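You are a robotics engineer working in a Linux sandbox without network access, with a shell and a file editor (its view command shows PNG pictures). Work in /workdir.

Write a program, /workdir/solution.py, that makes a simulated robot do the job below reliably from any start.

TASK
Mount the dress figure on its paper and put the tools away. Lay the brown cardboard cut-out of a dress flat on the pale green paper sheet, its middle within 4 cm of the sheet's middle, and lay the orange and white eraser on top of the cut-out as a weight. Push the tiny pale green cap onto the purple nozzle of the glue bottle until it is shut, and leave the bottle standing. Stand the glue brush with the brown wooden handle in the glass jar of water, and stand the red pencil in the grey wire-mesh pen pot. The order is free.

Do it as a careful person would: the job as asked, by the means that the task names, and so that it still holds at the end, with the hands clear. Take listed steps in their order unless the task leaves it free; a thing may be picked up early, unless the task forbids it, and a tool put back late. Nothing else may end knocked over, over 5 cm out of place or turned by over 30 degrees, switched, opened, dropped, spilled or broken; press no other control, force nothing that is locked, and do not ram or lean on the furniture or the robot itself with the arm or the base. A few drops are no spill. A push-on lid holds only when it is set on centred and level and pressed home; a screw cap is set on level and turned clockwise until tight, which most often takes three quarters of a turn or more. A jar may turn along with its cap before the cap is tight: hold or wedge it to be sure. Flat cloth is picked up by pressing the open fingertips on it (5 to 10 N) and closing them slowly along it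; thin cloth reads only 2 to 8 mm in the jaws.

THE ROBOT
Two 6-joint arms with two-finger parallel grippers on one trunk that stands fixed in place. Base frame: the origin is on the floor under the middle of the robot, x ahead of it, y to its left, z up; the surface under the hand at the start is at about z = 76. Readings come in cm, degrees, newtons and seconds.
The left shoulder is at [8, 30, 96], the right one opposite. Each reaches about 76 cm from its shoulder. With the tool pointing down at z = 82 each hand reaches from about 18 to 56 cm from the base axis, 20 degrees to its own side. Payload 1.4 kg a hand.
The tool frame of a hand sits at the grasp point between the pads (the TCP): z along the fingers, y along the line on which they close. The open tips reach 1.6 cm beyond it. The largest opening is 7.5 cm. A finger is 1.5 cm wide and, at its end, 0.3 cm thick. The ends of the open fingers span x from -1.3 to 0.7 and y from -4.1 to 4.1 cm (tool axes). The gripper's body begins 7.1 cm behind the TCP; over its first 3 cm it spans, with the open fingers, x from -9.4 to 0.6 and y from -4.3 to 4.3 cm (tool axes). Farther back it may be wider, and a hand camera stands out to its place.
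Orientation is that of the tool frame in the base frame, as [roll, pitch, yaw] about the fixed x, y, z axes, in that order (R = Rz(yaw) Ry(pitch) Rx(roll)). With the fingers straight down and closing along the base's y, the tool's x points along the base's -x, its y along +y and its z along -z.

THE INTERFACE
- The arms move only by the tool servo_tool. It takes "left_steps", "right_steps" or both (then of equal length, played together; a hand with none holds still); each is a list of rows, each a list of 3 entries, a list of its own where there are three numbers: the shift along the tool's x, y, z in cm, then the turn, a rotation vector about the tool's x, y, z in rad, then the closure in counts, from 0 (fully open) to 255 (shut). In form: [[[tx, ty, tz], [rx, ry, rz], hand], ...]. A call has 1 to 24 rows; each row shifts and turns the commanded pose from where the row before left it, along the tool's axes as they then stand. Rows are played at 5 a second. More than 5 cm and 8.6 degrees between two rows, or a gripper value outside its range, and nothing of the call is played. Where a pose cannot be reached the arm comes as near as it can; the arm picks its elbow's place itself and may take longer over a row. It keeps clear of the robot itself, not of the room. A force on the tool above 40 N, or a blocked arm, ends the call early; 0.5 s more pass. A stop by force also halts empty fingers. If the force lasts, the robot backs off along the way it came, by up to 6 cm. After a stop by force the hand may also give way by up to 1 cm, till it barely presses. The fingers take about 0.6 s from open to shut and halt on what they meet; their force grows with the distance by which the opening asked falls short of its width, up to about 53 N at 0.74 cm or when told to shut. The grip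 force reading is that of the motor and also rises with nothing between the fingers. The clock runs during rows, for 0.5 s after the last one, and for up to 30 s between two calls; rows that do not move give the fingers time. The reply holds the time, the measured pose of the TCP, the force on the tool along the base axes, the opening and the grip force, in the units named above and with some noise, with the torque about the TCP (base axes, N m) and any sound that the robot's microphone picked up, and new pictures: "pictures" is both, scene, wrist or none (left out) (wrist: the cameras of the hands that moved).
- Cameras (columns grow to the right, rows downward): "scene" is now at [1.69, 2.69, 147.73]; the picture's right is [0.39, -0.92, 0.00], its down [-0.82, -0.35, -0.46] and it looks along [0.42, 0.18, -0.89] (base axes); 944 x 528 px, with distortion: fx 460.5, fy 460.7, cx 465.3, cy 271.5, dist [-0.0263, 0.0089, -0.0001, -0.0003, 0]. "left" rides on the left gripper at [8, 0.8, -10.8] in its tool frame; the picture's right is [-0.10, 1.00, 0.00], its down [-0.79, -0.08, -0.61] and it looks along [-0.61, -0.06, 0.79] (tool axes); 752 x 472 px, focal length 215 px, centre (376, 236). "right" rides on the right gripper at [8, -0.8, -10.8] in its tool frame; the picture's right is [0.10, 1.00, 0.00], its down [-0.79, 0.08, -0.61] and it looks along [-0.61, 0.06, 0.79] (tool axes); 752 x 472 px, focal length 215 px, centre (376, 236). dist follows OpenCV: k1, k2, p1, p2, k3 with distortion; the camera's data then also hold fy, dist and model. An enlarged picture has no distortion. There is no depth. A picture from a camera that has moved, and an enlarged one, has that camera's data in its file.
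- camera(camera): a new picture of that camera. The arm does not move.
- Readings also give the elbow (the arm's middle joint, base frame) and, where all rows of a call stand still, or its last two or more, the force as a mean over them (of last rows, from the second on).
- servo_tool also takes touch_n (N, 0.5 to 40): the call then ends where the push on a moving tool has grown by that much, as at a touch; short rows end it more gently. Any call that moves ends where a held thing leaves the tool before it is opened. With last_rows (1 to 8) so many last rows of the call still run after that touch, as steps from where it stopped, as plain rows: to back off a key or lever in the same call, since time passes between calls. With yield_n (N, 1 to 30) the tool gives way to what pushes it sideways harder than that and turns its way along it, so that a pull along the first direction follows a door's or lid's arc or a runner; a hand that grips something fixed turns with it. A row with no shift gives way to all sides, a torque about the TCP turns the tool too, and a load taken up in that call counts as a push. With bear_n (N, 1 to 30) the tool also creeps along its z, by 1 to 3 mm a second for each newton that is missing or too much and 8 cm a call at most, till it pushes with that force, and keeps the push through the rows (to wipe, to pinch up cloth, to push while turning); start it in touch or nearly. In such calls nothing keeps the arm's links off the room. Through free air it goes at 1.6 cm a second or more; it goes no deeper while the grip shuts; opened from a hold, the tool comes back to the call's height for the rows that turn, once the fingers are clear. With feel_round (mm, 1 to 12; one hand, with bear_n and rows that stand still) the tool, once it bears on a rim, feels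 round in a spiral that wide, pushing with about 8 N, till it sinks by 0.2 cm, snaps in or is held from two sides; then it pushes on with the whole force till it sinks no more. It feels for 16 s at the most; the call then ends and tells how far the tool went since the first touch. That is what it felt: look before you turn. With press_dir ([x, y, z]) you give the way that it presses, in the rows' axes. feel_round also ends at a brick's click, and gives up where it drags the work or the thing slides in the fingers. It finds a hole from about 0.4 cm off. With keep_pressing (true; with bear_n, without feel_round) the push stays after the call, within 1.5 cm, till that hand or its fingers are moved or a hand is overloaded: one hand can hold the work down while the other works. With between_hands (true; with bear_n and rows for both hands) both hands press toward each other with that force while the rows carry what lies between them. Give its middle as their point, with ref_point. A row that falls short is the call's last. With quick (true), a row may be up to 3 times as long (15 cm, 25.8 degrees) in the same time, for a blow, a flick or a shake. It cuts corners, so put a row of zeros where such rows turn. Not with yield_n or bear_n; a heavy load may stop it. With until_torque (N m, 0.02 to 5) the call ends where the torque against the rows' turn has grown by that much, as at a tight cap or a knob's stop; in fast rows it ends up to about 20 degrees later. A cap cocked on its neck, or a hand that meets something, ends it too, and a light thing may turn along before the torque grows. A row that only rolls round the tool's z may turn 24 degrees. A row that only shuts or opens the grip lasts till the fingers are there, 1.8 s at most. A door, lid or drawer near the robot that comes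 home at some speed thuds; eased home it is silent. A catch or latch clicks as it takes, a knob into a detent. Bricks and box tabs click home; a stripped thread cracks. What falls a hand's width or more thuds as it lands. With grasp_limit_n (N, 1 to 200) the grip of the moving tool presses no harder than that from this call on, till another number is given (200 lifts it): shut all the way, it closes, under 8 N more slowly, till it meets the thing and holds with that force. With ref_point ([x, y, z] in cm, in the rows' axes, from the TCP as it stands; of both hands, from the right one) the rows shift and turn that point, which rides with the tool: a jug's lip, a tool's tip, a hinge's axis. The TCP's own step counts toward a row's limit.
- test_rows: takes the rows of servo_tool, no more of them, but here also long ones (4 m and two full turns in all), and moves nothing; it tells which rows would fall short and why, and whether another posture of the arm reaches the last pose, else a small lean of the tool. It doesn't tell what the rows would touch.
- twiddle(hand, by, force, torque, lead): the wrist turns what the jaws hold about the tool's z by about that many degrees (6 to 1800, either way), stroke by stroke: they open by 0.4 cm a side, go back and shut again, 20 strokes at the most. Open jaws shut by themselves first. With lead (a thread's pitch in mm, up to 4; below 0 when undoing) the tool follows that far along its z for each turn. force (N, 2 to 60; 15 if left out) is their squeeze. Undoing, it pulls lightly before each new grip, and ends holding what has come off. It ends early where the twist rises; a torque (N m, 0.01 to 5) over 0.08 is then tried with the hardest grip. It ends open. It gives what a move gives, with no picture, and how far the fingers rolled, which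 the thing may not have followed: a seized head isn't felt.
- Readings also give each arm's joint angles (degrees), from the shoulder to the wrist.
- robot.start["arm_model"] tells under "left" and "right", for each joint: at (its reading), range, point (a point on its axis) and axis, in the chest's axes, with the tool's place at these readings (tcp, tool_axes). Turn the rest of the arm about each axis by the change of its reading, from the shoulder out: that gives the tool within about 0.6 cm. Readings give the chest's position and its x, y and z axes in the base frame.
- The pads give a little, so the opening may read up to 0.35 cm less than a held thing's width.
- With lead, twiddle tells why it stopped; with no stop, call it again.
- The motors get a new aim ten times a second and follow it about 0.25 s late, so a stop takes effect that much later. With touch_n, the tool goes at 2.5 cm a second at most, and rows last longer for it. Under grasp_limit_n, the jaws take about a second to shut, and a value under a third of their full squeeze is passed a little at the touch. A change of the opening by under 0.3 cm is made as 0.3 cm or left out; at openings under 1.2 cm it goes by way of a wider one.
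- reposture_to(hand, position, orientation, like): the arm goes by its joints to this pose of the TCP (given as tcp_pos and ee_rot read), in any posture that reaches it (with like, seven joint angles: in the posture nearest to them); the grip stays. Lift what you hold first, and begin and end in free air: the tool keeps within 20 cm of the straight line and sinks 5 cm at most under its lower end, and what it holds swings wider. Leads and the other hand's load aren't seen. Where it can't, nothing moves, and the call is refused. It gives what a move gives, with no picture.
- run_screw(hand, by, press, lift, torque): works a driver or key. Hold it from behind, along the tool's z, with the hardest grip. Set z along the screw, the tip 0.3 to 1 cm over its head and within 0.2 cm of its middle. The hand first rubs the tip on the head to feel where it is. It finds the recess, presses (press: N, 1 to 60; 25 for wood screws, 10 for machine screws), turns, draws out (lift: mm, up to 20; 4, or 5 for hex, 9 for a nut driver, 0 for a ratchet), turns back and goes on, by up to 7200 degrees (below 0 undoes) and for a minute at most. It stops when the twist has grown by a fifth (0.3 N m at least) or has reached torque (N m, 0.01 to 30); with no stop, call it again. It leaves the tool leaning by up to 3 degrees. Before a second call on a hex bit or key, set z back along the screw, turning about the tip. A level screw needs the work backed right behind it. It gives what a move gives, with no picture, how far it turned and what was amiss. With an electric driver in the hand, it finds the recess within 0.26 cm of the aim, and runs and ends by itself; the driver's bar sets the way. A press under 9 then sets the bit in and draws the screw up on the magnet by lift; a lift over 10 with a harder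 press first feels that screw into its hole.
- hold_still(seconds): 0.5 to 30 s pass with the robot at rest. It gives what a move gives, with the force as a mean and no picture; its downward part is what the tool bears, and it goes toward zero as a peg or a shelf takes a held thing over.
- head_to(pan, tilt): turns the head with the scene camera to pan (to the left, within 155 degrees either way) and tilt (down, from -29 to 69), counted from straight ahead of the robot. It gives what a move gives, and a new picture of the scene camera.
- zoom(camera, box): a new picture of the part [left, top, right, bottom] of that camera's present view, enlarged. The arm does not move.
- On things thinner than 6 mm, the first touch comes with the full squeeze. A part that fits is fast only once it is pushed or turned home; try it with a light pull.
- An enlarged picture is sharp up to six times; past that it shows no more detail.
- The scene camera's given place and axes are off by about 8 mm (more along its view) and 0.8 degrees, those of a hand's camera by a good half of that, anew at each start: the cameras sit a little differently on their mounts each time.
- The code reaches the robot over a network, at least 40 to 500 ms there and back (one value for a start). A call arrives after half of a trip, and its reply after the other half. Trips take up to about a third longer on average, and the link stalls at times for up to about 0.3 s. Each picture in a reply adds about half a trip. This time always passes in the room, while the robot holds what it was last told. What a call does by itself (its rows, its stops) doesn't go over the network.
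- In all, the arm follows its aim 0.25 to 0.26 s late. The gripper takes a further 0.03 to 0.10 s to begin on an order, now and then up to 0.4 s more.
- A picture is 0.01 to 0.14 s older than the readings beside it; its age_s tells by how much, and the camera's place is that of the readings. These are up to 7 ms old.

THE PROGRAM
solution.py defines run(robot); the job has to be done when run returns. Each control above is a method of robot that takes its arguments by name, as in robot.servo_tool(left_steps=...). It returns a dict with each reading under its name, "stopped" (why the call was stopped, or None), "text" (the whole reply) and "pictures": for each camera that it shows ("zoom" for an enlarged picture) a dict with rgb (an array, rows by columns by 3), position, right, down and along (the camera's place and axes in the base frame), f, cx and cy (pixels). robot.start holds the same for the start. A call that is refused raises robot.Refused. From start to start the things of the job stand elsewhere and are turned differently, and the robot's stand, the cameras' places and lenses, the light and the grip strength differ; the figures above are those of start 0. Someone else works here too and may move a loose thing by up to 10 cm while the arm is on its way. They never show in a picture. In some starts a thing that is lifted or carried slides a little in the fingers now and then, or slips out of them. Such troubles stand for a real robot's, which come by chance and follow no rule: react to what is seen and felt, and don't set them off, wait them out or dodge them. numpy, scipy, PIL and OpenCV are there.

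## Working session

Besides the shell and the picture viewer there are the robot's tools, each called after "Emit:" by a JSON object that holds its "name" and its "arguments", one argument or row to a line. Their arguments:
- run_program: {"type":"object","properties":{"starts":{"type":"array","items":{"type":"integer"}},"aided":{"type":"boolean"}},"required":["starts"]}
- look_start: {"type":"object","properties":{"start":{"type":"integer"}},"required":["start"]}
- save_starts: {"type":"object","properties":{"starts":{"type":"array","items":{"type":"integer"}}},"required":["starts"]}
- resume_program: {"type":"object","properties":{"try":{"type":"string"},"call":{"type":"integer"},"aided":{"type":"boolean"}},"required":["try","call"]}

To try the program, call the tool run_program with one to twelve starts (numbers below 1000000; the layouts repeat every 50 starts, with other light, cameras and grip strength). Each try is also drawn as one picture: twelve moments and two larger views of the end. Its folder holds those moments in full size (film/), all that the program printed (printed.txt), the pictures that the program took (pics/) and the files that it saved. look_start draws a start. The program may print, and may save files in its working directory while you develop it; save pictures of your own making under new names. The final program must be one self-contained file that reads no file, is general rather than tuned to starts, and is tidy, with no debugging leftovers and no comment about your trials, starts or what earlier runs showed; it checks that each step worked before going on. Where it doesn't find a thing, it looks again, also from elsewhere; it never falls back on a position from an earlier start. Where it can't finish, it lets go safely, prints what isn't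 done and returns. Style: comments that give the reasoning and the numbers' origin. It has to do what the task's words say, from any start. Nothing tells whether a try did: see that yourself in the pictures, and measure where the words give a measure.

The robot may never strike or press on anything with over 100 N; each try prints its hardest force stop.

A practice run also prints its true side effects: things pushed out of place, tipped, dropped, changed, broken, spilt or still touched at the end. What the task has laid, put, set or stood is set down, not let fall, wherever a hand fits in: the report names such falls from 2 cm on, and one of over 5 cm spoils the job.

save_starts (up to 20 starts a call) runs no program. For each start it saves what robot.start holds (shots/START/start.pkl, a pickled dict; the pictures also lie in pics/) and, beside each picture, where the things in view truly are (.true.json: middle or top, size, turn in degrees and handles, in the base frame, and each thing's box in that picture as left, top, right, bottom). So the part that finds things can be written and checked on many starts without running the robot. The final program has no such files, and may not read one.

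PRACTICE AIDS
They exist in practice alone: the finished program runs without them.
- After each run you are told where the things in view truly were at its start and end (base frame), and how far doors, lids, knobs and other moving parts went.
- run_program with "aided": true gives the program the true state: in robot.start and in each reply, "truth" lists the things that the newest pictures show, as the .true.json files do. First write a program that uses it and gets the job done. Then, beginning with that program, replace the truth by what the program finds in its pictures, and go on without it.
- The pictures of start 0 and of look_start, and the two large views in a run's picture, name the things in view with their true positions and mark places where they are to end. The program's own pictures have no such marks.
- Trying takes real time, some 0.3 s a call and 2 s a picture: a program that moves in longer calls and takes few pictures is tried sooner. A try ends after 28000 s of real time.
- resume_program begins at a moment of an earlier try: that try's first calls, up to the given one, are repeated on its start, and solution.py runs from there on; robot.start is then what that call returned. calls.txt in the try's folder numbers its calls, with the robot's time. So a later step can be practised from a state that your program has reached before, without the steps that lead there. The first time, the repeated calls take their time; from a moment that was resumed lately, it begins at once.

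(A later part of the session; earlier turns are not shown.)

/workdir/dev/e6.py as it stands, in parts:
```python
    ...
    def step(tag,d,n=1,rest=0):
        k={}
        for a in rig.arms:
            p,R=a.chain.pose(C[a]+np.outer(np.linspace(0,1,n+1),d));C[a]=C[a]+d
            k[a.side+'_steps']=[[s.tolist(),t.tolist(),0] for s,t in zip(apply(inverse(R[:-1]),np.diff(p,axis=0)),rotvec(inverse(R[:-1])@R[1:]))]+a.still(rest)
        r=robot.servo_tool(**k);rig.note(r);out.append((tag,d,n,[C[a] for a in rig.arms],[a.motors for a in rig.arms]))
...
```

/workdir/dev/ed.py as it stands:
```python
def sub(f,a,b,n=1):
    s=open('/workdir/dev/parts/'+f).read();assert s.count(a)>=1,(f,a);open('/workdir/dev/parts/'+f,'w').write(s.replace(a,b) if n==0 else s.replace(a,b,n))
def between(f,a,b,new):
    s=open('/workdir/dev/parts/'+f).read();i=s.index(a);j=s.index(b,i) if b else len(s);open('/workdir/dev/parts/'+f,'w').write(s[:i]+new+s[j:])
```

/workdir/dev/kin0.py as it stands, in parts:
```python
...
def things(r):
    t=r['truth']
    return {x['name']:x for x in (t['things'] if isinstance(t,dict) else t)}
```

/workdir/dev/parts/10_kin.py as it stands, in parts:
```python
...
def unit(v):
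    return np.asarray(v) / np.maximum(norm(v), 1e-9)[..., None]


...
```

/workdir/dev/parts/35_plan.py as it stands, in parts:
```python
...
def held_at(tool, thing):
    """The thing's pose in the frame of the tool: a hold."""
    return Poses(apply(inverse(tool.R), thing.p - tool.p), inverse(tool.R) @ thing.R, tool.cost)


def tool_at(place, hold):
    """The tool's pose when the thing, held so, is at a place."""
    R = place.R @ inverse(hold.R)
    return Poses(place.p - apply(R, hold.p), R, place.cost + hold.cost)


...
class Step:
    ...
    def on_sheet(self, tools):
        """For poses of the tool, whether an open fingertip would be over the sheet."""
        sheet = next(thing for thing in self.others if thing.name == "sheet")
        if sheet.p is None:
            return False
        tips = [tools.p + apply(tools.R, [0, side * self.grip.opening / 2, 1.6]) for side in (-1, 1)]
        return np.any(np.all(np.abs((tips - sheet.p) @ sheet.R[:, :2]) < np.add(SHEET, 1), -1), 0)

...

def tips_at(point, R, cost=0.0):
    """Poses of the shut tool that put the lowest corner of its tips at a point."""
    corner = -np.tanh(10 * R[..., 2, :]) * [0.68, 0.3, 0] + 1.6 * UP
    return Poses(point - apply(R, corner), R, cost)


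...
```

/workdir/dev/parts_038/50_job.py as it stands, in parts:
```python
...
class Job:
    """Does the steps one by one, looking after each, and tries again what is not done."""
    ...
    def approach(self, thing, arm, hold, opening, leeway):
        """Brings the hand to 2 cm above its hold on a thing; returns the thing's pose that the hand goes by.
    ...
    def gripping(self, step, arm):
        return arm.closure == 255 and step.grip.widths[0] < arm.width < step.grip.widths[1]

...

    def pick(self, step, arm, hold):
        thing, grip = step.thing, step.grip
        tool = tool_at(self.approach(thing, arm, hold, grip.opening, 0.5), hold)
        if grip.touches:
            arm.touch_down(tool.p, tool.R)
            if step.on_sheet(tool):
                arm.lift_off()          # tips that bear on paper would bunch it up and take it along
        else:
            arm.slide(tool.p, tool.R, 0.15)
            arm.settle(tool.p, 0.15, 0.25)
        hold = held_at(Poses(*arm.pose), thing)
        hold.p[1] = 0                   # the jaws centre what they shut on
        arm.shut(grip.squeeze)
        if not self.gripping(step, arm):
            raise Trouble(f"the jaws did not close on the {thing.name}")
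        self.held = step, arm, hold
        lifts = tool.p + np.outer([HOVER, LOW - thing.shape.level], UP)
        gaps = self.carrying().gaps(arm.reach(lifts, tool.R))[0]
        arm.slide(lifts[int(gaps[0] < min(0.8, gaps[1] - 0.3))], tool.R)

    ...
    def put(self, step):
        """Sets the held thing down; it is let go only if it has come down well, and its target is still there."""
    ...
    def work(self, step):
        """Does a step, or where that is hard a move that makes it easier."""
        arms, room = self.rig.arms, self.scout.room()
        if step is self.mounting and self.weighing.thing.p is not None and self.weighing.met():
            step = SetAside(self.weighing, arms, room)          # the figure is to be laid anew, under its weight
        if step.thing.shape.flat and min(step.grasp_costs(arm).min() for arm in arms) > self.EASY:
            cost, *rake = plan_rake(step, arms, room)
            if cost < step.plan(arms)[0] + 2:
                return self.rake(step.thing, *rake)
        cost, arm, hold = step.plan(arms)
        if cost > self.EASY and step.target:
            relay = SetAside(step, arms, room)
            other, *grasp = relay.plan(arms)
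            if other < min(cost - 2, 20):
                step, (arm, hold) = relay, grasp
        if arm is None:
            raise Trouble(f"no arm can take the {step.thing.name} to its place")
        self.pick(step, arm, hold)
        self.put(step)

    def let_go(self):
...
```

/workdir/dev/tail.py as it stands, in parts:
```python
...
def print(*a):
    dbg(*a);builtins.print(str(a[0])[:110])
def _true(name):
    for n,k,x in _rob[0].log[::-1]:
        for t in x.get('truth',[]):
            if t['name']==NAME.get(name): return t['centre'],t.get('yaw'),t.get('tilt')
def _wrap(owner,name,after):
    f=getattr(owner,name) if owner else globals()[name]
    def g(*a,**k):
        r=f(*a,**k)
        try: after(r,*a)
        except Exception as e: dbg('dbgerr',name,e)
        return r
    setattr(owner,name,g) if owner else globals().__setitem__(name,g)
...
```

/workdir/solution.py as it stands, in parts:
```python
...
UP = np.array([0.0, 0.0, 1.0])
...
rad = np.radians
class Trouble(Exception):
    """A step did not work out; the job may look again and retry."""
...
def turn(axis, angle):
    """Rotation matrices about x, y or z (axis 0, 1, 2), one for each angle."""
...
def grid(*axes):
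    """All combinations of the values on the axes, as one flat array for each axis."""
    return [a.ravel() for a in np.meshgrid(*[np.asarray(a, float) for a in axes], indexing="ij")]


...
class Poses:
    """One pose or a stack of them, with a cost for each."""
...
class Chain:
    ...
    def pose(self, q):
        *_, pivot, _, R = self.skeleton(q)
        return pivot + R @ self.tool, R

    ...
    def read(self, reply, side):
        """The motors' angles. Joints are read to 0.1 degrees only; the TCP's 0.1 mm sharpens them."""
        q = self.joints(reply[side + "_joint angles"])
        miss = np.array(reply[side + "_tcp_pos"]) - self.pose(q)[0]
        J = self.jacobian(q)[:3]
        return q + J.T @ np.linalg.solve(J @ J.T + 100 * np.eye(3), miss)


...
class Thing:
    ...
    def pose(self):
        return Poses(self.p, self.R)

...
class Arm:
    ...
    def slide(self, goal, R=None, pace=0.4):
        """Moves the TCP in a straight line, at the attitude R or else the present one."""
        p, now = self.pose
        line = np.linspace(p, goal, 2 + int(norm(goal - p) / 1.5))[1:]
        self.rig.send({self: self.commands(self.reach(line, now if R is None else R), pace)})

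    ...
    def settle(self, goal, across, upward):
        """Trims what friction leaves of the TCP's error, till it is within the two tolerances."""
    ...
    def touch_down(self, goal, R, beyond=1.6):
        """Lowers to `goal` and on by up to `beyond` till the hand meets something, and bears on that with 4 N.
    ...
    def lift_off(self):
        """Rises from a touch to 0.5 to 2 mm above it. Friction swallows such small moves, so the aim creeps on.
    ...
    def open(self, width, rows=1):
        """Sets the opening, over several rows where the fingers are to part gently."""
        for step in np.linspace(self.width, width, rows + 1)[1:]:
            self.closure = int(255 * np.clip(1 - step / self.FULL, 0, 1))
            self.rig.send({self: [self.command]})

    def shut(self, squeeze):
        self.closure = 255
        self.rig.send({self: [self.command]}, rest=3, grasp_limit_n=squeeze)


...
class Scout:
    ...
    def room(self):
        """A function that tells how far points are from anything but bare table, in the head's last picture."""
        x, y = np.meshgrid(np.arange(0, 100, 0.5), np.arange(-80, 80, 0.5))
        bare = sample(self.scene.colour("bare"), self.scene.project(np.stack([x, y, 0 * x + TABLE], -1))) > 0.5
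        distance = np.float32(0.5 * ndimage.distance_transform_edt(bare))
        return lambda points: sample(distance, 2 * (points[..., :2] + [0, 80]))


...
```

```bash
cd /workdir && cat dev/replay.py dev/t_plan.py dev/rerun.py; cat dev/parts/28_body.py
```

```text
import glob,pickle,json,time,sys
for f in sorted(glob.glob('/workdir/dev/parts/*.py')): exec(compile(open(f).read(),f,'exec'))
np.set_printoptions(suppress=True,precision=2,linewidth=200)
class Fake:
    def __init__(s,start): s.start=start
def load(run):
    log=pickle.load(open(f'/workdir/runs/{run}/log.pkl','rb'))
    rig=Rig(Fake(log[0][2]));hand=[];zooms=[];tiles=[];scene=None
    for n,k,r in log[1:]:
        if 'left_tcp_pos' in r: rig.note(r)
        P=r.get('pictures',{})
        for a in rig.arms:
            if a.side in P: hand.append(rig.view(P[a.side],a))
            if n=='zoom' and k['camera']==a.side: zooms.append(rig.view(P["zoom"],a))
        if 'scene' in P: scene=rig.view(P['scene']);given=camera_pose(P['scene'])
        if n=='zoom' and k['camera']=='scene': tiles.append(rig.view(P['zoom']))
    rig.calibration.set_reference(scene,given)
    return rig,scene,hand,zooms,tiles
exec(open('/workdir/dev/replay.py').read())
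sys.path.insert(0,'/workdir/dev');from lay import truth
NAME={'sheet':'green paper sheet','cut-out':'cardboard dress cut-out','eraser':'eraser','pencil':'pencil','brush':'glue brush','cap':'glue bottle cap','bottle':'glue bottle','jar':'brush water jar','pot':'pen pot'}
def world(s,W=None):
    T=truth(s)[0];W=W or {n:Thing(n) for n in NAME}
    for n in NAME:
        t=T.get(NAME[n]);w=W[n]
        if t is None: continue
        y=rad(t.get('yaw',0)+(90 if n=='cut-out' else 0));c=np.array(t['centre'],float)
        if n=='sheet':
            C=np.array(t['corners']);c=C.mean(0);e=max([C[1]-C[0],C[2]-C[1]],key=norm);y=np.arctan2(e[1],e[0])
        w.p=np.r_[(c+heading(np.array(y))*{'eraser':-1.15,'pencil':.4}.get(n,0))[:2],76+w.shape.level];w.R=turn(2,y)@w.shape.rest
    return W
STAT=[]
if __name__=='__main__':
  for s in ([int(a) for a in sys.argv[1:]] or range(50)):
    job=Job(Fake(pickle.load(open(f'/workdir/shots/{s}/start.pkl','rb'))));W=world(s,{t.name:t for t in job.things});o=[];t0=time.time()
    def room():
        x,y=np.meshgrid(np.arange(0,100,.5),np.arange(-80,80,.5));P=np.stack([x,y,0*x+76],-1);bare=x>17
        for t in job.things:
            if t.p is None: continue
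            L=np.abs((P-t.p)@(t.R@t.shape.rest.T));E=np.abs(np.vstack([e.points for e in t.shape.edges])@t.shape.rest.T).max(0)+1
            bare&=~((L[...,0]<E[0])&(L[...,1]<E[1]))
        for q in truth(s)[1]: bare&=norm((P-q['centre'])[...,:2])>6
        d=np.float32(.5*ndimage.distance_transform_edt(bare));return lambda p:sample(d,2*(p[...,:2]+[0,80]))
    job.scout.room=room
    def drag(t,arm,holds):
        P=tool_at(t.pose,holds);tip=P.p+1.6*P.R[:,:,2];sh=(tip[-1]-tip[0])*[1,1,0];sh-=1.2*unit(sh);Q=arm.chain.solve(P.p,P.R)
        o.append(f'RAKE {t.name} b{norm((tip[0]-t.p)[:2]):.1f} {arm.side[0]} {sh[:2].round()} t{np.degrees(np.arccos(-P.R[0,2,2])):.0f}>{np.degrees(np.arccos(-P.R[-1,2,2])):.0f} e{np.degrees(Q[0,2]):.0f} g{Space(arm,[x for x in job.things if x is not t],0).gaps(Q)[0].min():.1f}');t.p=t.p+sh
    def pick(step,arm,hold): job.held=step,arm,hold
    def put(step):
        _,arm,hold=job.held;tool=step.release(arm,hold);c=step.plan([arm])[0];t=step.thing
        if c>3 or isinstance(step,SetAside) or len(sys.argv)>1: o.append(f"{type(step).__name__[:5]} {t.name} {arm.side[0]} {c:.1f} t{np.degrees(np.arccos(-tool_at(t.pose,hold).R[2,2])):.0f}>{np.degrees(np.arccos(-tool.R[2,2])):.0f}")
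        if isinstance(step,StandIn):
            sp=job.carrying();Q=arm.chain.solve(tool.p+step.rise*UP,tool.R);ob=sp.obscurity(Q,hold)
            if ob>Scout.DIM:
                arm.travel=lambda sp_,q,*a:o.append(f'vis {t.name} {ob:.2f}>{sp.obscurity(q,hold):.2f} {np.degrees(q-Q).round()}');job.scout.make_way(sp,Q,lambda q:sp.obscurity(q,hold))
        try:
            sp=job.carrying();g=tool_at(t.pose,hold);Q0=arm.chain.solve(g.p+np.outer([HOVER,1.5],UP),g.R);G=sp.gaps(Q0)[0];q0=Q0[int(G[0]<min(.8,G[1]-.3))];way=sp.route(q0,arm.chain.solve(tool.p+step.rise*UP,tool.R));W_=np.vstack([q0,way]);G,L=sp.gaps(np.linspace(W_[:-1],W_[1:],30))
            if t.shape.flat and step.target:
                P_,R_=arm.chain.pose(np.linspace(W_[:-1],W_[1:],30));C_=P_+apply(R_,hold.p);goal=tool.p+tool.R@hold.p;hz=(C_[...,2]-goal[2])[norm((C_-goal)[...,:2])<5].max();STAT.append((s,t.name,hz,G.min(),L.min()))
            if G.min()<.9 or (len(sys.argv)>1 and t.shape.flat): o.append(f'at{(tool.p+tool.R@hold.p)[:2].round(1)} gap{G.min():.1f} low{L.min():.1f} via {arm.chain.pose(way)[0].round().tolist()}')
        except Trouble: o.append(f'NOWAY {t.name} {tool.p} {tool.R[:,2]} {(tool.R@hold.R)[:,0]} {sp.gaps(arm.chain.solve(tool.p+np.outer([0,4,8,11],[1,0,0])+step.rise*UP,tool.R))}')
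        t.p,t.R=tool.p+tool.R@hold.p,tool.R@hold.R;t.laid=True
        if isinstance(step,CapBottle): t.fast=True;t.p=None
    job.rake,job.pick,job.put=drag,pick,put
    for st in job.steps:
        for k in range(4):
            if not st.ready() or st.done(): break
            try: job.work(st)
            except Trouble as e: o.append(f'NONE {st.thing.name}');break
        if not st.done(): o.append('undone '+st.thing.name)
    if o: print(s,' | '.join(o),f'{time.time()-t0:.0f}s',flush=True)
  for n in('cut-out','eraser'):
    A=np.array([x[2:] for x in STAT if x[1]==n]);print(n,len(A),'high',np.mean(A[:,0]>5),'gap',np.sort(A[:,1])[:8],'low',np.sort(A[:,2])[:8])
# replays a logged try through the code that ran it: env=rerun(run); hook; env['go']()
import pickle,os,sys,numpy as np
class End(BaseException): pass
class Play:
    class Refused(Exception): pass
    def __init__(s,log,stop): s.log=log;s.i=0;s.start=log[0][2];s.stop=stop or len(log)-1
    def __getattr__(s,n):
        def f(**k):
            if s.i>=s.stop: raise End
            s.i+=1;assert s.log[s.i][0]==n,(s.i,n,s.log[s.i][0]);return s.log[s.i][2]
        return f
def rerun(run,stop=None,src=None):
    np.set_printoptions(suppress=True,precision=2,linewidth=200)
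    d=f'/workdir/runs/{run}';env={};s=src or open(d+'/solution.py').read().split('import pickle\nclass Rec')[0];exec(compile(s,'sol','exec'),env)
    rob=env['rob']=Play(pickle.load(open(d+'/log.pkl','rb')),stop);job=env['job']=env['Job'](rob)
    def go():
        try: job.do()
        except End: pass
    env['go']=go;return env


# ---------------------------------------------------------------- keeping clear

NO_LOAD = np.zeros((0, 4))


def hand_spheres(width):
    """Rows of centre and radius, in tool axes, that fill the hand at an opening.

    A finger is a plate that widens from 1.4 cm at its tip to 10 cm at the palm, and thickens
    from 0.3 to 2.4 cm. Behind the palm come the motor, and the camera on its boom.
    """
    spheres = []
    for z, r, back, count in ((1.35, 0.25, -0.7, 2), (0, 0.4, -2.1, 3), (-1.6, 0.65, -3.6, 3),
                              (-3.3, 0.9, -5.2, 4), (-5.2, 1.2, -8.6, 4)):
        spheres += [(x, side * (width / 2 + r), z, r) for x in np.linspace(0.65 - r, back, count) for side in (-1, 1)]
    spheres += [(x, y, -7.3, 1.4) for x in np.linspace(-0.6, -8.4, 4) for y in (-3, 0, 3)]
    return np.array(spheres + [(-4.4, 0, -11, 3.2), (-4.4, 0, -14.5, 3.2), (1, 0, -12.2, 1.5),
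                               (5, 0, -12.2, 1.5), (8.8, 0, -11.9, 2.8)])


def arm_spheres(chain, q):
    """Centres and radii along the arm, from the wrist's motor back to the upper arm."""
    shoulder, elbow, wrist, pivot, link, _ = chain.skeleton(q)
    centres = [pivot - 5 * link[..., 0], pivot - 8 * link[..., 0], pivot]
    centres += [wrist + (elbow - wrist) * t for t in (0, 0.2, 0.4, 0.6, 0.8, 1)]
    centres += [elbow + (shoulder - elbow) * 0.25]
    return np.stack(centres, -2), np.array([3.5, 3.5, 3.5, 4.5, 4, 4, 4, 4.5, 5.5, 4.5])


def load_spheres(shape, hold):
    """Spheres that fill a thing at the pose `hold`, or else that line its outline."""
    spheres = [(x, 0, 0, r) for low, high, r in shape.bulk
               for x in np.linspace(low + r, high - r, 2 + int((high - low) / 3))]
    spheres = np.array(spheres or [(*point, 0.4) for point in shape.edges[0].points[::3]])
    return np.column_stack([hold.p + spheres[:, :3] @ hold.R.T, spheres[:, 3]])


def outside(beyond):
    """The signed distance to a box or cylinder, from the distances beyond each pair of its faces."""
    return norm(np.maximum(beyond, 0)) + np.minimum(beyond.max(-1), 0)


class Space:
    """The room for an arm at one opening and with one load, among the given things."""

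    FLOOR = TABLE + 15.0                # travel above this passes over the bottle, the tallest thing
    # The robot's plate, by middle and half size. On it stand the mast and the arms' bases.
    PLATE = np.array([[0.0, 0.0, np.mean(PLATE_LEVELS)], [EDGE, 43.2, np.ptp(PLATE_LEVELS) / 2]])
    EXITS = list(itertools.product([5, 10], rad([0, 55, -55])))     # ways out from under it: shift ahead, and yaw
    POSTS = [(np.array([0.0, 0.0, 116.0]), UP, 30.0, 3.5), (np.array([6.0, 30.0, 92.0]), UP, 7.0, 5.5),
             (np.array([6.0, -30.0, 92.0]), UP, 7.0, 5.5)]

    def __init__(self, arm, things, width, load=NO_LOAD, floor=FLOOR):
        self.arm, self.chain, self.floor = arm, arm.chain, floor
        self.hand, self.loaded = np.vstack([hand_spheres(width), load]), len(load)
        self.cylinders = self.POSTS + [(thing.at((low + high) / 2), thing.R[:, 0], (high - low) / 2, r)
                                       for thing in things if thing.p is not None for low, high, r in thing.shape.bulk]

    def spheres(self, q):
        """Centres and radii: of the hand, of its load, and of the arm."""
        p, R = self.chain.pose(q)
        links, radii = arm_spheres(self.chain, q)
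        hand = p[..., None, :] + self.hand[:, :3] @ inverse(R)
        return np.concatenate([hand, links], -2), np.r_[self.hand[:, 3], radii]

    def hidden(self, q, points):
        """For each posture, the share of the points that the arm, with 1 cm to spare, hides from the head."""
        (centres, radii), eye = Space(self.arm, [], 1.0).spheres(q), self.arm.rig.eye
        return covered(unit(points - eye), centres - eye, radii + 1.0).mean(-1)

    def obscurity(self, q, hold):
        """How badly the head sees the long end of a held stick: 0 if it sees all of it, and from the side."""
        (p, R), axis = self.chain.pose(q), hold.R[:, 0] * np.sign(hold.p @ hold.R[:, 0])
        points = p[..., None, :] + (hold.p + np.outer([-2, 0.5, 3, 5.5, 8], axis)) @ inverse(R)
        side = np.abs(np.sum(unit(p - self.arm.rig.eye) * R[..., 1], -1))
        return self.hidden(q, points) + 0.5 * ramp(side, 0.4, 0.05)

    def gaps(self, q):
        """For each posture: the least gap to anything, and the height of the lowest point."""
        points, radii = self.spheres(q)
        (hand, links), link_radii = np.split(points, [len(self.hand)], -2), radii[len(self.hand):]
        gap = outside(np.abs(points - self.PLATE[0]) - self.PLATE[1])
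        for middle, axis, half, radius in self.cylinders:
            along = (points - middle) @ axis
            out = np.stack([np.abs(along) - half, norm(points - middle - along[..., None] * axis) - radius], -1)
            gap = np.minimum(gap, outside(out))
        # The fingers' ends and the load may meet the table; the hand may not meet its own arm.
        height = points[..., 2] - TABLE
        raised = np.r_[self.hand[:len(self.hand) - self.loaded, 2] < -3, [False] * self.loaded, link_radii > 0]
        gap = np.minimum(gap, np.where(raised, height, 99)) - radii
        free = (self.hand[:, 2] > -6) | (self.hand[:, 0] > 4)
        own = norm(hand[..., free, None, :] - links[..., None, 4:, :]) - self.hand[free, 3, None] - link_radii[4:]
        return np.minimum(gap.min(-1), own.min((-1, -2))), (points[..., 2] - radii).min(-1)

    def slack(self, q):
        """Degrees to the nearest joint limit; the arm follows badly within 14 of a straight elbow."""
        low = np.maximum(self.chain.low, [-9, -9, rad(14) - self.chain.bend, -9, -9, -9])
        motors = q - self.arm.offset
        return np.nan_to_num(np.degrees(np.minimum(motors - low, self.chain.high - motors)).min(-1), nan=-99)

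    def strain(self, q):
        """A cost for each posture: it grows near limits and obstacles, and is infinite at them.

        A tightly folded arm costs too, as it is too stiff to touch things lightly.
        """
        slack = self.slack(q)
        cost, usable = np.full(slack.shape, np.inf), slack > 2
        gap = self.gaps(q[usable])[0]
        tight = 3 * ramp(gap, 3, 0.5) ** 2 + 4 * ramp(gap, 0.5, 0)
        cost[usable] = np.where(gap > 0, 2 * ramp(slack[usable], 14, 2) ** 2 + tight, np.inf)
        return cost + 3 * np.nan_to_num(ramp(q[..., 2], rad(128), rad(155))) ** 2

    def route(self, start, goal, margin=1.0):
        """Joint waypoints that keep clear, if they can by `margin`, and do their travel above the floor level.

        The shortest way is sought in a graph of both ends, raised copies of them and a few high postures.
        """
        nodes = [start, goal]
        for q in (start, goal):
            p, R = self.chain.pose(q)
            inward = unit((self.chain.base - p) * [1, 1, 0])
            nodes += [self.chain.solve(p + side + up * UP, R) for up in (0, 5, 10, 15, 22)
                      for side in (0 * UP, 4 * inward, 10 * inward, [5, 0, 0])][1:]
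            if p[0] < EDGE + 15:
                nodes += [self.chain.solve(p + [ahead, 0, up], turn(2, yaw) @ R)
                          for ahead, yaw in self.EXITS for up in (0, 15)]
            nodes += [np.r_[q[0], rad([shoulder, 70, 60]), share * q[4:]] for shoulder in (5, 25) for share in (0, 1)]
        nodes = np.array(nodes)
        nodes = np.vstack([nodes[:2], nodes[2:][np.isfinite(self.strain(nodes[2:]))]])
        # An end that is tight or low already must not bar every way from it.
        gaps, lowest = self.gaps(nodes[:2])
        needed, ground = min(margin, gaps.min() - 0.2), min(TABLE + 2.0, lowest.min() - 0.3)
        first, second = np.triu_indices(len(nodes), 1)
        q = np.linspace(nodes[first], nodes[second], 7)
        gap, low = np.stack([self.gaps(stage) for stage in q], 1)       # stage by stage, to spare memory
        steps = np.diff(self.chain.pose(q)[0], axis=0)
        turning = np.abs(q[1] - q[0]).max(-1)
        danger = 6 * ramp(low, self.floor, (self.floor + TABLE) / 2) + 6 * ramp(gap, 4, 0.5) ** 2
        lengths = (norm(steps) + 10 * turning + (danger[1:] + danger[:-1]) / 2 * (norm(steps[..., :2]) + 10 * turning))
        graph = np.zeros((len(nodes),) * 2)
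        graph[first, second] = np.where((gap.min(0) > needed) & (low.min(0) > ground), 3 + lengths.sum(0), 0)
        while True:
            before = dijkstra(graph, directed=False, indices=1, return_predecessors=True)[1]
            if before[0] < 0 and needed > 0.1:
                return self.route(start, goal, 0.1)
            if before[0] < 0:
                raise Trouble("there is no clear way")
            way = [0]
            while way[-1] != 1:
                way.append(before[way[-1]])
            gap, low = self.gaps(np.linspace(nodes[way[:-1]], nodes[way[1:]], 40))
            blocked = np.flatnonzero((gap.min(0) <= needed) | (low.min(0) <= ground))
            if len(blocked) == 0:
                return nodes[way[1:]]
            for k in blocked:
                graph[way[k], way[k + 1]] = graph[way[k + 1], way[k]] = 0
```

```bash
cd /workdir && ls runs/03*/log.pkl | wc -l; grep -h 'lifted eraser' runs/0[23]*/debug.txt | awk '{print $6}' | sort | uniq -c | tr '\n' ';'; echo; grep -E 'lifted eraser. . tilt[0-9]+ w(0|1\.[0-7])|lifted eraser . tilt[0-9]+ w(0|1\.[0-7])' runs/0[23]*/debug.txt | cut -c1-200; for r in 034_start450 035_start450 019_start0 019_start250; do echo == $r; grep -E 'drag|spot eraser|lifted eraser|plan .* eraser' runs/$r/debug.txt | cut -c1-190; done
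```

```text
73
      3 w2.11;      7 w2.12;      5 w2.13;      8 w2.14;     15 w2.15;     14 w2.16;      4 w2.17;      1 w2.18;      3 w2.19;      4 w2.2;      2 w2.21;      3 w2.22;      9 w2.23;      8 w2.24;      5 w2.25;      8 w2.26;      1 w2.27;      1 w2.29;
== 034_start450
21    spot eraser 11 True 0.97/0.90 [65.42  1.   76.6 ] ([65.8, 2.2, 76.6], 81.0, 0)
49  drag eraser 18.4 left [[-7.69  6.45  0.18]]
49  plan WeighDown eraser inf None
54    spot eraser hand True 0.99/0.48 [66.2   0.47 76.6 ] ([65.8, 2.2, 76.6], 81.0, 0)
64    spot eraser 1 True 0.90/0.72 [57.77  5.36 76.6 ] ([58.1, 6.4, 76.6], 98.0, 0)
64  plan WeighDown eraser 2.4 left
69    spot eraser hand True 1.00/1.00 [57.92  4.38 76.6 ] ([58.1, 6.4, 76.6], 98.0, 0)
73 lifted eraser l tilt40 w2.12 bel [57.76  4.65 80.32] true ([57.9, 6.6, 80.2], 97.0, 1) tgt (array([33.35, -7.29, 76.05]), ([33.6, -7.2, 76.3], -60.0, 1))
89    spot eraser 1 True 0.97/0.85 [33.6  -6.37 76.6 ] ([34.2, -5.3, 76.9], 58.0, 0)
== 035_start450
21    spot eraser 11 True 0.96/0.91 [65.37  1.   76.6 ] ([65.8, 2.2, 76.6], 81.0, 0)
40  drag eraser 17.7 right [[ 4.92 -8.72  0.26]]
40  plan WeighDown eraser inf None
45    spot eraser hand False 0.00/0.00 [65.37  1.   76.6 ] ([65.8, 2.2, 76.6], 81.0, 0)
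58    spot eraser 1 True 0.88/0.71 [70.16 -6.93 76.6 ] ([70.6, -5.8, 76.6], 77.0, 0)
58  drag eraser 4.8 right [[-7.73 -6.64  0.22]]
58  plan WeighDown eraser 9.6 right
63    spot eraser hand True 0.77/0.63 [70.58 -6.85 76.6 ] ([70.6, -5.8, 76.6], 77.0, 0)
74    spot eraser 1 True 0.89/0.72 [63.92 -8.91 76.6 ] ([64.7, -8.0, 76.6], 59.0, 0)
74  plan WeighDown eraser 3.6 right
79    spot eraser hand True 1.00/0.91 [64.17 -8.46 76.6 ] ([64.7, -8.0, 76.6], 59.0, 0)
91 lifted eraser r tilt40 w2.12 bel [63.66 -8.67 80.09] true ([64.8, -8.0, 80.4], 44.0, 10) tgt (array([33.7 , -7.37, 76.  ]), ([34.0, -7.3, 76.3], -59.0, 0))
105    spot eraser 1 True 0.91/0.71 [33.45 -8.13 76.6 ] ([34.4, -8.5, 76.9], -44.0, 0)
== 019_start0
21    spot eraser 11 True 0.92/0.81 [65.37  1.22 76.6 ] ([65.8, 2.2, 76.6], 81.0, 0)
27  drag cut-out 4.9 right [[-4.06  1.95  0.  ]]
39  drag cut-out 5.0 right [[-10.34   1.85   0.  ]]
74  drag eraser 14.4 left [[-7.82  6.27  0.21]]
74  plan WeighDown eraser inf None
79    spot eraser hand True 0.98/0.89 [65.92  0.77 76.6 ] ([65.8, 2.2, 76.6], 81.0, 0)
84  drag eraser 15.4 left [[-7.51  6.79  0.17]]
84  plan WeighDown eraser inf None
89    spot eraser hand True 0.80/0.73 [65.92  1.14 76.6 ] ([65.8, 2.2, 76.6], 81.0, 0)
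99    spot eraser 1 True 0.92/0.78 [58.23  6.99 76.6 ] ([58.7, 7.9, 76.6], 81.0, 0)
99  plan WeighDown eraser 3.1 left
104    spot eraser hand True 0.83/0.83 [58.03  6.19 76.6 ] ([58.7, 7.9, 76.6], 81.0, 0)
112 lifted eraser l tilt41 w2.21 bel [57.97  6.4  80.11] true ([58.6, 8.1, 80.0], 81.0, 2) tgt (array([32.44, -6.83, 76.  ]), ([32.7, -6.9, 76.3], -35.0, 1))
126    spot eraser 1 True 0.95/0.83 [32.27 -7.41 76.6 ] ([33.0, -6.5, 76.9], 54.0, 0)
== 019_start250
21    spot eraser 11 True 0.90/0.78 [65.5   1.05 76.6 ] ([65.8, 2.2, 76.6], 81.0, 0)
43  drag eraser 19.2 left [[-9.3   3.84  0.22]]
43  plan WeighDown eraser inf None
48    spot eraser hand True 0.97/0.63 [66.25  0.27 76.6 ] ([65.8, 2.2, 76.6], 81.0, 0)
59    spot eraser 1 True 0.86/0.69 [56.2   4.05 76.6 ] ([55.8, 5.1, 76.6], 115.0, 0)
59  plan WeighDown eraser 4.1 left
64    spot eraser hand True 0.85/0.68 [56.32  3.07 76.6 ] ([55.8, 5.1, 76.6], 115.0, 0)
68 lifted eraser l tilt39 w2.12 bel [56.04  3.52 80.23] true ([55.5, 5.3, 80.1], 113.0, 1) tgt (array([33.74, -6.8 , 76.05]), ([34.0, -6.8, 76.3], -69.0, 1))
82    spot eraser 1 True 0.90/0.75 [33.53 -6.88 76.6 ] ([34.4, -6.2, 76.9], 41.0, 0)
```

```bash
cd /workdir && cat > dev/x_topple.py <<'E'

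def run(robot):
    np.set_printoptions(suppress=True,precision=2,linewidth=200)
    r=robot.start
    print({k:r[k] for k in r if k.startswith('right_')})
    def er(r): return [(t['centre'],t.get('yaw'),t.get('tilt')) for t in r.get('truth',[]) if t['name']=='eraser']
    R=Rotation.from_euler('xyz',r['right_ee_rot'],degrees=True).as_matrix()
    print(R,er(robot.camera(camera='right')))
    def go(d,n,c):
        r=robot.servo_tool(right_steps=[[(R.T@np.array(d)/n).tolist(),[0,0,0],c]]*n)
        print(d,r['right_tcp_pos'],r['right_width'],r['stopped'],er(r));return r
    side=unit(R[:,1]*[1,1,0])*SIDE
    go([0,0,0],4,255)
    go([0,0,0],3,60)
    go([0,0,RISE],4,60)
    for k in range(5): go(side*1.0,3,60)
    go([0,0,6],4,60)
    robot.camera(camera='right')
E
(cat dev/parts/10_kin.py; echo "SIDE=1;RISE=1.6"; cat dev/x_topple.py) > solution.py
```

```text
(no output)
```

Emit:
{"name": "resume_program", "arguments": {
  "try": "039_start500",
  "call": 105,
  "aided": true
}}

```text
start 500: the program ran to its end; ended at 279 s after 11 calls; force stops 0; side effects: eraser tipped; picture: runs/040_start500/film.png
truly, at the start (base frame, cm): cardboard dress cut-out middle [57.0, -18.0, 76.2], turned -42.0 degrees; green paper sheet middle [34.0, -7.0, 76.2], its own corners [[23.1, 7.6, 76.1], [23.9, -22.0, 77.0], [44.9, -21.3, 77.4], [44.1, 8.1, 76.1]], 100% lying open; eraser middle [65.8, 2.2, 76.6], turned 81.0 degrees; glue bottle middle [48.0, 12.3, 82.4], turned 113.0 degrees; glue brush middle [31.8, 39.0, 76.6], turned -95.0 degrees; brush water jar middle [58.0, -1.2, 80.4], turned -158.0 degrees; pencil middle [46.6, 33.0, 76.4], turned 107.0 degrees; pen pot middle [68.1, 15.4, 80.9], turned 11.0 degrees; glue bottle cap middle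 [38.0, 15.0, 77.1], turned -90.0 degrees; rolled paper rose middle [57.0, -48.5, 76.6], turned -90.0 degrees; masking tape roll middle [65.0, 40.0, 76.9], turned -90.0 degrees; rolled paper rose middle [61.5, -52.5, 76.6], turned -90.0 degrees; cardboard base middle [34.9, 64.8, 76.5], turned 0.0 degrees; wooden star middle [71.0, -47.2, 76.2], turned -80.0 degrees; wooden star middle [69.6, -52.6, 76.2], turned -50.0 degrees; photo frame middle [77.6, 31.6, 76.5], turned -90.0 degrees
truly, at the end (base frame, cm): cardboard dress cut-out middle [33.8, -7.2, 76.3], turned -70.0 degrees; green paper sheet middle [34.0, -7.0, 76.2], its own corners [[23.1, 7.6, 76.1], [23.9, -22.0, 77.0], [44.9, -21.3, 77.4], [44.1, 8.1, 76.1]], 100% lying open; eraser middle [61.5, -9.4, 77.1], turned 52.0 degrees; glue bottle middle [48.0, 12.3, 82.4], turned 113.0 degrees; glue brush middle [31.8, 39.0, 76.6], turned -95.0 degrees; brush water jar middle [58.0, -1.2, 80.4], turned -158.0 degrees; pencil middle [46.6, 33.0, 76.4], turned 107.0 degrees; pen pot middle [68.1, 15.4, 80.9], turned 11.0 degrees; ruler middle [81.5, -30.0, 76.1], turned -91.0 degrees; cardboard base middle [34.9, 64.8, 76.5], turned 0.0 degrees; glue bottle cap middle [38.0, 15.0, 77.1], turned -90.0 degrees; wooden star middle [71.0, -47.2, 76.2], turned -80.0 degrees; glue gun stand middle [93.0, -29.9, 78.6], turned to 0.2 degrees (shut 0.0, open 95.0); wooden heart middle [77.3, -46.6, 76.2], turned -70.0 degrees; drip tile middle [93.0, -33.0, 76.3], turned -90.0 degrees; hot glue gun middle [93.0, -34.5, 82.0], turned 90.0 degrees
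truly, parts that move: printer print key slides from 0 (shut) to 2 (open) mm: -0 at the start, -0 to -0 on the way, -0 at the end; glue gun stand turns from 0 (shut) to 95 (open) degrees: 0.2 at the start, 0.2 to 0.2 on the way, 0.2 at the end; printer power key slides from 0 (shut) to 2 (open) mm: -0 at the start, -0 to -0 on the way, -0 at the end; glue gun trigger slides from 0 (shut) to 11 (open) mm: -0 at the start, -0 to -0 on the way, -0 at the end
{'right_tcp_pos': [62.98, -11.7, 79.08], 'right_ee_rot': [179.8, 44.1, -122.4], 'right_wrist_force': [-1.4, -1.4, 2.1], 'right_ft_torque': [0.03, 0.04, 0.0], 'right_width': 5.66, 'right_gripper_force': 0.0, 'right_joint angles': [12.0, 63.1, 0.0, 58.4, 24.5, 60.0, -36.3], 'right_elbow': [31.0, -24.69, 107.9]}
[[-0.38 -0.85  0.37]
 [-0.61  0.53  0.59]
 [-0.7   0.   -0.72]] [([64.1, -11.1, 77.1], 56.0, 90)]
[0, 0, 0] [62.94, -11.67, 78.8] 1.1 None [([63.7, -10.9, 77.1], 60.0, 90)]
[0, 0, 0] [63.03, -11.66, 78.83] 5.78 None [([63.7, -10.9, 77.1], 60.0, 90)]
[0, 0, 1.6] [62.87, -11.71, 78.94] 5.78 None [([63.7, -10.9, 77.1], 60.0, 90)]
[-0.85  0.53  0.  ] [61.76, -11.46, 78.99] 5.78 None [([63.7, -10.9, 77.1], 60.0, 90)]
[-0.85  0.53  0.  ] [60.82, -10.86, 78.97] 5.78 None [([63.7, -10.9, 77.1], 60.0, 90)]
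[-0.85  0.53  0.  ] [60.06, -10.48, 78.95] 5.78 None [([63.1, -10.5, 77.1], 57.0, 90)]
[-0.85  0.53  0.  ] [59.2, -9.87, 78.99] 5.78 None [([62.2, -9.9, 77.1], 57.0, 90)]
[-0.85  0.53  0.  ] [58.39, -9.33, 78.96] 5.78 None [([61.5, -9.4, 77.1], 52.0, 90)]
[0, 0, 6] [58.29, -9.23, 84.45] 5.78 None [([61.5, -9.4, 77.1], 52.0, 90)]
```

```bash
cd /workdir && (cat dev/parts/10_kin.py; echo "SIDE=1;RISE=2.9"; cat dev/x_topple.py) > solution.py
```

```text
(no output)
```

Emit:
{"name": "resume_program", "arguments": {
  "try": "039_start500",
  "call": 105,
  "aided": true
}}

```text
start 500: the program ran to its end; ended at 279 s after 11 calls; force stops 0; side effects: eraser tipped; picture: runs/041_start500/film.png
truly, at the start (base frame, cm): cardboard dress cut-out middle [57.0, -18.0, 76.2], turned -42.0 degrees; green paper sheet middle [34.0, -7.0, 76.2], its own corners [[23.1, 7.6, 76.1], [23.9, -22.0, 77.0], [44.9, -21.3, 77.4], [44.1, 8.1, 76.1]], 100% lying open; eraser middle [65.8, 2.2, 76.6], turned 81.0 degrees; glue bottle middle [48.0, 12.3, 82.4], turned 113.0 degrees; glue brush middle [31.8, 39.0, 76.6], turned -95.0 degrees; brush water jar middle [58.0, -1.2, 80.4], turned -158.0 degrees; pencil middle [46.6, 33.0, 76.4], turned 107.0 degrees; pen pot middle [68.1, 15.4, 80.9], turned 11.0 degrees; glue bottle cap middle [38.0, 15.0, 77.1], turned -90.0 degrees; rolled paper rose middle [57.0, -48.5, 76.6], turned -90.0 degrees; masking tape roll middle [65.0, 40.0, 76.9], turned -90.0 degrees; rolled paper rose middle [61.5, -52.5, 76.6], turned -90.0 degrees; cardboard base middle [34.9, 64.8, 76.5], turned 0.0 degrees; wooden star middle [71.0, -47.2, 76.2], turned -80.0 degrees; wooden star middle [69.6, -52.6, 76.2], turned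 -50.0 degrees; photo frame middle [77.6, 31.6, 76.5], turned -90.0 degrees
truly, at the end (base frame, cm): cardboard dress cut-out middle [33.8, -7.2, 76.3], turned -70.0 degrees; green paper sheet middle [34.0, -7.0, 76.2], its own corners [[23.1, 7.6, 76.1], [23.9, -22.0, 77.0], [44.9, -21.3, 77.4], [44.1, 8.1, 76.1]], 100% lying open; eraser middle [62.1, -9.8, 77.1], turned 44.0 degrees; glue bottle middle [48.0, 12.3, 82.4], turned 113.0 degrees; glue brush middle [31.8, 39.0, 76.6], turned -95.0 degrees; brush water jar middle [58.0, -1.2, 80.4], turned -158.0 degrees; pencil middle [46.6, 33.0, 76.4], turned 107.0 degrees; pen pot middle [68.1, 15.4, 80.9], turned 11.0 degrees; cardboard base middle [34.9, 64.8, 76.5], turned 0.0 degrees; ruler middle [81.5, -30.0, 76.1], turned -91.0 degrees; glue bottle cap middle [38.0, 15.0, 77.1], turned -90.0 degrees; glue gun stand middle [93.0, -29.9, 78.6], turned to 0.2 degrees (shut 0.0, open 95.0); drip tile middle [93.0, -33.0, 76.3], turned -90.0 degrees; hot glue gun middle [93.0, -34.5, 82.0], turned 90.0 degrees; glue gun trigger middle [93.0, -36.1, 81.2], slid to -0.0 (shut 0.0, open 1.1)
truly, parts that move: glue gun stand turns from 0 (shut) to 95 (open) degrees: 0.2 at the start, 0.2 to 0.2 on the way, 0.2 at the end; glue gun trigger slides from 0 (shut) to 11 (open) mm: -0 at the start, -0 to -0 on the way, -0 at the end
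{'right_tcp_pos': [62.98, -11.7, 79.08], 'right_ee_rot': [179.8, 44.1, -122.4], 'right_wrist_force': [-1.4, -1.4, 2.1], 'right_ft_torque': [0.03, 0.04, 0.0], 'right_width': 5.66, 'right_gripper_force': 0.0, 'right_joint angles': [12.0, 63.1, 0.0, 58.4, 24.5, 60.0, -36.3], 'right_elbow': [31.0, -24.69, 107.9]}
[[-0.38 -0.85  0.37]
 [-0.61  0.53  0.59]
 [-0.7   0.   -0.72]] [([64.1, -11.1, 77.1], 56.0, 90)]
[0, 0, 0] [62.94, -11.67, 78.8] 1.1 None [([63.7, -10.9, 77.1], 60.0, 90)]
[0, 0, 0] [63.03, -11.66, 78.83] 5.78 None [([63.7, -10.9, 77.1], 60.0, 90)]
[0, 0, 2.9] [62.3, -11.81, 79.49] 5.78 None [([63.7, -10.9, 77.1], 60.0, 90)]
[-0.85  0.53  0.  ] [61.61, -11.36, 80.01] 5.78 None [([63.7, -10.9, 77.1], 60.0, 90)]
[-0.85  0.53  0.  ] [60.75, -10.88, 80.11] 5.78 None [([63.7, -10.9, 77.1], 60.0, 90)]
[-0.85  0.53  0.  ] [60.07, -10.45, 80.22] 5.78 None [([63.1, -10.5, 77.1], 56.0, 88)]
[-0.85  0.53  0.  ] [59.28, -9.85, 80.32] 5.78 None [([62.4, -10.0, 77.2], 51.0, 81)]
[-0.85  0.53  0.  ] [58.44, -9.33, 80.31] 5.78 None [([61.9, -9.6, 77.2], 44.0, 73)]
[0, 0, 6] [58.37, -9.17, 85.71] 5.78 None [([62.1, -9.8, 77.1], 44.0, 90)]
```

```bash
cd /workdir && cat dev/ed.py; cat dev/rec.py; sed -n 1,75p dev/parts/10_kin.py
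```

```text
def sub(f,a,b,n=1):
    s=open('/workdir/dev/parts/'+f).read();assert s.count(a)>=1,(f,a);open('/workdir/dev/parts/'+f,'w').write(s.replace(a,b) if n==0 else s.replace(a,b,n))
def between(f,a,b,new):
    s=open('/workdir/dev/parts/'+f).read();i=s.index(a);j=s.index(b,i) if b else len(s);open('/workdir/dev/parts/'+f,'w').write(s[:i]+new+s[j:])
import pickle
class Rec:
    def __init__(s,r): s.r=r;s.start=r.start;s.log=[];s.Refused=r.Refused;s.f=open('log.pkl','wb');s.f.write(b']');s.add('start',{},r.start)
    def add(s,n,k,o):
        s.f.write(pickle.dumps((n,k,o),3)[:-1]+b'a.');s.f.flush();s.f.seek(-1,1);s.log.append((n,k,{'truth':o.get('truth',[])}))
    def __getattr__(s,n):
        def f(**k):
            o=getattr(s.r,n)(**k);s.add(n,k,o);return o
        return f
"""Mounts the dress figure on its paper and puts the tools away.

The arms' readings are off by several degrees, so the program first fits arms and cameras to each
other. It then finds each thing by its coloured outline, and for each step chooses the arm and the
hold that suit both the grasp and the release. A thing that cannot be taken to its place in one go
is first raked nearer or set aside. The hand's camera measures a thing again just before the grasp,
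the grip and the place are checked before the jaws open, and the head looks the table over after
each step; what it finds undone is done again.
"""

import contextlib
import copy
import itertools

import cv2
import numpy as np
from scipy import ndimage
from scipy.sparse.csgraph import dijkstra
from scipy.spatial.transform import Rotation

# Lengths are in cm, angles in radians unless a name or a comment says degrees.
TABLE = 76.0
EDGE, PLATE_LEVELS = 15.3, (80.0, 86.0)     # the plate that bears the arms juts over the table: its front and its faces
UP = np.array([0.0, 0.0, 1.0])
DOWN = np.diag([-1.0, 1.0, -1.0])       # the tool's axes with the fingers straight down
rad = np.radians


class Trouble(Exception):
    """A step did not work out; the job may look again and retry."""


# ---------------------------------------------------------------- geometry

def norm(v):
    return np.linalg.norm(v, axis=-1)


def unit(v):
    return np.asarray(v) / np.maximum(norm(v), 1e-9)[..., None]


def turn(axis, angle):
    """Rotation matrices about x, y or z (axis 0, 1, 2), one for each angle."""
    angle = np.asarray(angle, float)
    i, j = (axis + 1) % 3, (axis + 2) % 3
    R = np.zeros(angle.shape + (3, 3))
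    R[..., axis, axis] = 1
    R[..., i, i] = R[..., j, j] = np.cos(angle)
    R[..., j, i] = np.sin(angle)
    R[..., i, j] = -np.sin(angle)
    return R


def rot(vector):
    return Rotation.from_rotvec(vector).as_matrix()


def rotvec(R):
    return Rotation.from_matrix(R).as_rotvec()


def ramp(x, zero, one):
    return (np.clip(x, min(zero, one), max(zero, one)) - zero) / (one - zero)


def apply(R, v):
    """R @ v for stacks of matrices and of vectors."""
    return (R @ np.asarray(v, float)[..., None])[..., 0]


def inverse(R):
    return np.swapaxes(R, -1, -2)
```

```bash
cd /workdir && python3 - <<'E'
exec(open('dev/ed.py').read())
sub('35_plan.py','''def tips_at(point''','''class LayFlat(SetAside):
    """Lays down an eraser that stood on its edge: held by its top, it is let go at a slant."""

    spare = 0.1

    def places(self):
        """With its lower edge on the table, and well beyond the 29 degrees at which it would balance."""
        k, lean = grid(range(len(self.spots.p)), rad(LEANS))
        spots = self.spots[k.astype(int)]
        return Poses(spots.p + 0.25 * UP, spots.R @ turn(0, lean), spots.cost)

    def leave(self, arm, tool):
        """Draws back along the fingers first, as rising would stand it up again."""
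        self.thing.p = None
        arm.open(3.6, 3)
        arm.slide(arm.pose[0] - 3 * tool.R[:, 2], tool.R, 0.2)
        arm.slide(arm.pose[0] + 3 * UP, tool.R)


def tips_at(point''')
between('50_job.py','    def pick(self','        lifts = tool.p','''    def clasp(self, step, arm):
        """Shuts the jaws on the thing, and notes the hold."""
        hold = held_at(Poses(*arm.pose), step.thing)
        hold.p[1] = 0                   # the jaws centre what they shut on
        arm.shut(step.grip.squeeze)
        if not self.gripping(step, arm):
            raise Trouble(f"the jaws did not close on the {step.thing.name}")
        self.held = step, arm, hold

    def take_by_top(self, step, arm):
        """Moves the grip up to the top 0.8 cm of an eraser on its edge, which the jaws have squared to themselves."""
        p, R = arm.pose
        along = unit(np.cross(R[:, 1], UP))
        self.held, step.thing.R = None, np.column_stack([along, R[:, 1], np.cross(along, R[:, 1])])
        arm.open(3.2)
        arm.slide(p + 1.2 * UP, R, 0.1)
        arm.settle(p + 1.2 * UP, 0.3, 0.2)
        self.clasp(LayFlat(step, self.rig.arms, self.scout.room()), arm)

    def pick(self, step, arm, hold):
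        thing, grip = step.thing, step.grip
        tool = tool_at(self.approach(thing, arm, hold, grip.opening, 0.5), hold)
        if grip.touches:
            arm.touch_down(tool.p, tool.R)
            if step.on_sheet(tool):
                arm.lift_off()          # tips that bear on paper would bunch it up and take it along
        else:
            arm.slide(tool.p, tool.R, 0.15)
            arm.settle(tool.p, 0.15, 0.25)
        self.clasp(step, arm)
        if thing.name == "eraser" and arm.width < 1.6:      # it is 2.2 cm wide and 1.2 thick
            self.take_by_top(step, arm)
''')
sub('50_job.py','''        self.pick(step, arm, hold)
        self.put(step)
''','''        self.pick(step, arm, hold)
        self.put(self.held[0])
''')
E
cat > dev/x_hook.py <<'E'

LEANS=[45]
_init=Job.__init__
def _i(s,r):
    _init(s,r);s.things[4].laid=True;s.steps=s.steps[:2]
Job.__init__=_i
_wrap(LayFlat,'leave',lambda r,s,arm,tool:print('left',_true('eraser')) or builtins.print(_true('eraser'),tool.R[:,2],tool.p))
_wrap(Job,'take_by_top',lambda r,s,st,arm:builtins.print('top',_true('eraser'),arm.width,arm.pose[0]))
_wrap(Job,'pick',lambda r,s,st,arm,h:builtins.print('picked',_true('eraser'),arm.width,arm.pose[0]))
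E
cat dev/parts/*.py dev/rec.py dev/tail.py dev/x_hook.py > solution.py
```

```text
(no output)
```

Emit:
{"name": "resume_program", "arguments": {
  "try": "039_start500",
  "call": 96,
  "aided": true
}}

```text
start 500: the program ran to its end; ended at 245 s after 0 calls; force stops 0; side effects: eraser tipped; picture: runs/042_start500/film.png
truly, at the start (base frame, cm): cardboard dress cut-out middle [57.0, -18.0, 76.2], turned -42.0 degrees; green paper sheet middle [34.0, -7.0, 76.2], its own corners [[23.1, 7.6, 76.1], [23.9, -22.0, 77.0], [44.9, -21.3, 77.4], [44.1, 8.1, 76.1]], 100% lying open; eraser middle [65.8, 2.2, 76.6], turned 81.0 degrees; glue bottle middle [48.0, 12.3, 82.4], turned 113.0 degrees; glue brush middle [31.8, 39.0, 76.6], turned -95.0 degrees; brush water jar middle [58.0, -1.2, 80.4], turned -158.0 degrees; pencil middle [46.6, 33.0, 76.4], turned 107.0 degrees; pen pot middle [68.1, 15.4, 80.9], turned 11.0 degrees; glue bottle cap middle [38.0, 15.0, 77.1], turned -90.0 degrees; rolled paper rose middle [57.0, -48.5, 76.6], turned -90.0 degrees; masking tape roll middle [65.0, 40.0, 76.9], turned -90.0 degrees; rolled paper rose middle [61.5, -52.5, 76.6], turned -90.0 degrees; cardboard base middle [34.9, 64.8, 76.5], turned 0.0 degrees; wooden star middle [71.0, -47.2, 76.2], turned -80.0 degrees; wooden star middle [69.6, -52.6, 76.2], turned -50.0 degrees; photo frame middle [77.6, 31.6, 76.5], turned -90.0 degrees
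truly, at the end (base frame, cm): cardboard dress cut-out middle [33.8, -7.2, 76.3], turned -70.0 degrees; green paper sheet middle [34.0, -7.0, 76.2], its own corners [[23.1, 7.6, 76.1], [23.9, -22.0, 77.0], [44.9, -21.3, 77.4], [44.1, 8.1, 76.1]], 100% lying open; eraser middle [64.1, -11.1, 77.1], turned 56.0 degrees; glue bottle middle [48.0, 12.3, 82.4], turned 113.0 degrees; glue brush middle [31.8, 39.0, 76.6], turned -95.0 degrees; brush water jar middle [58.0, -1.2, 80.4], turned -158.0 degrees; pencil middle [46.6, 33.0, 76.4], turned 107.0 degrees; pen pot middle [68.1, 15.4, 80.9], turned 11.0 degrees; cardboard base middle [34.9, 64.8, 76.5], turned 0.0 degrees
truly, parts that move: printer print key slides from 0 (shut) to 2 (open) mm: -0 at the start, -0 to -0 on the way, -0 at the end; glue gun stand turns from 0 (shut) to 95 (open) degrees: 0.2 at the start, 0.2 to 0.2 on the way, 0.2 at the end; printer power key slides from 0 (shut) to 2 (open) mm: -0 at the start, -0 to -0 on the way, -0 at the end; glue gun trigger slides from 0 (shut) to 11 (open) mm: -0 at the start, -0 to -0 on the way, -0 at the end
st):
  File "solution.py", line 1980, in run
    try: Job(robot).do()
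         ~~~^^^^^^^
  File "solution.py", line 1987, in _i
    _init(s,r);s.things[4].laid=True;s.steps=s.steps[:2]
    ~~~~~^^^^^
  File "solution.py", line 1719, in __init__
    self.rig = Rig(robot)
               ~~~^^^^^^^
  File "solution.py", line 1015, in __init__
    self.arms = [Arm(self, "left"), Arm(self, "right")]
                 ~~~^^^^^^^^^^^^^^
  File "solution.py", line 869, in __init__
    eye, axes = camera_pose(start["pictures"][side])
                            ~~~~~~~~~~~~~~~~~^^^^^^
KeyError: 'left'
```

```bash
cd /workdir && sed -i 's/^    _init(s,r);/    r.start["pictures"]={c:r.camera(camera=c)["pictures"][c] for c in("left","right","scene")};_init(s,r);[a.anchor() for a in s.rig.arms];/' dev/x_hook.py && cat dev/parts/*.py dev/rec.py dev/tail.py dev/x_hook.py > solution.py
```

```text
(no output)
```

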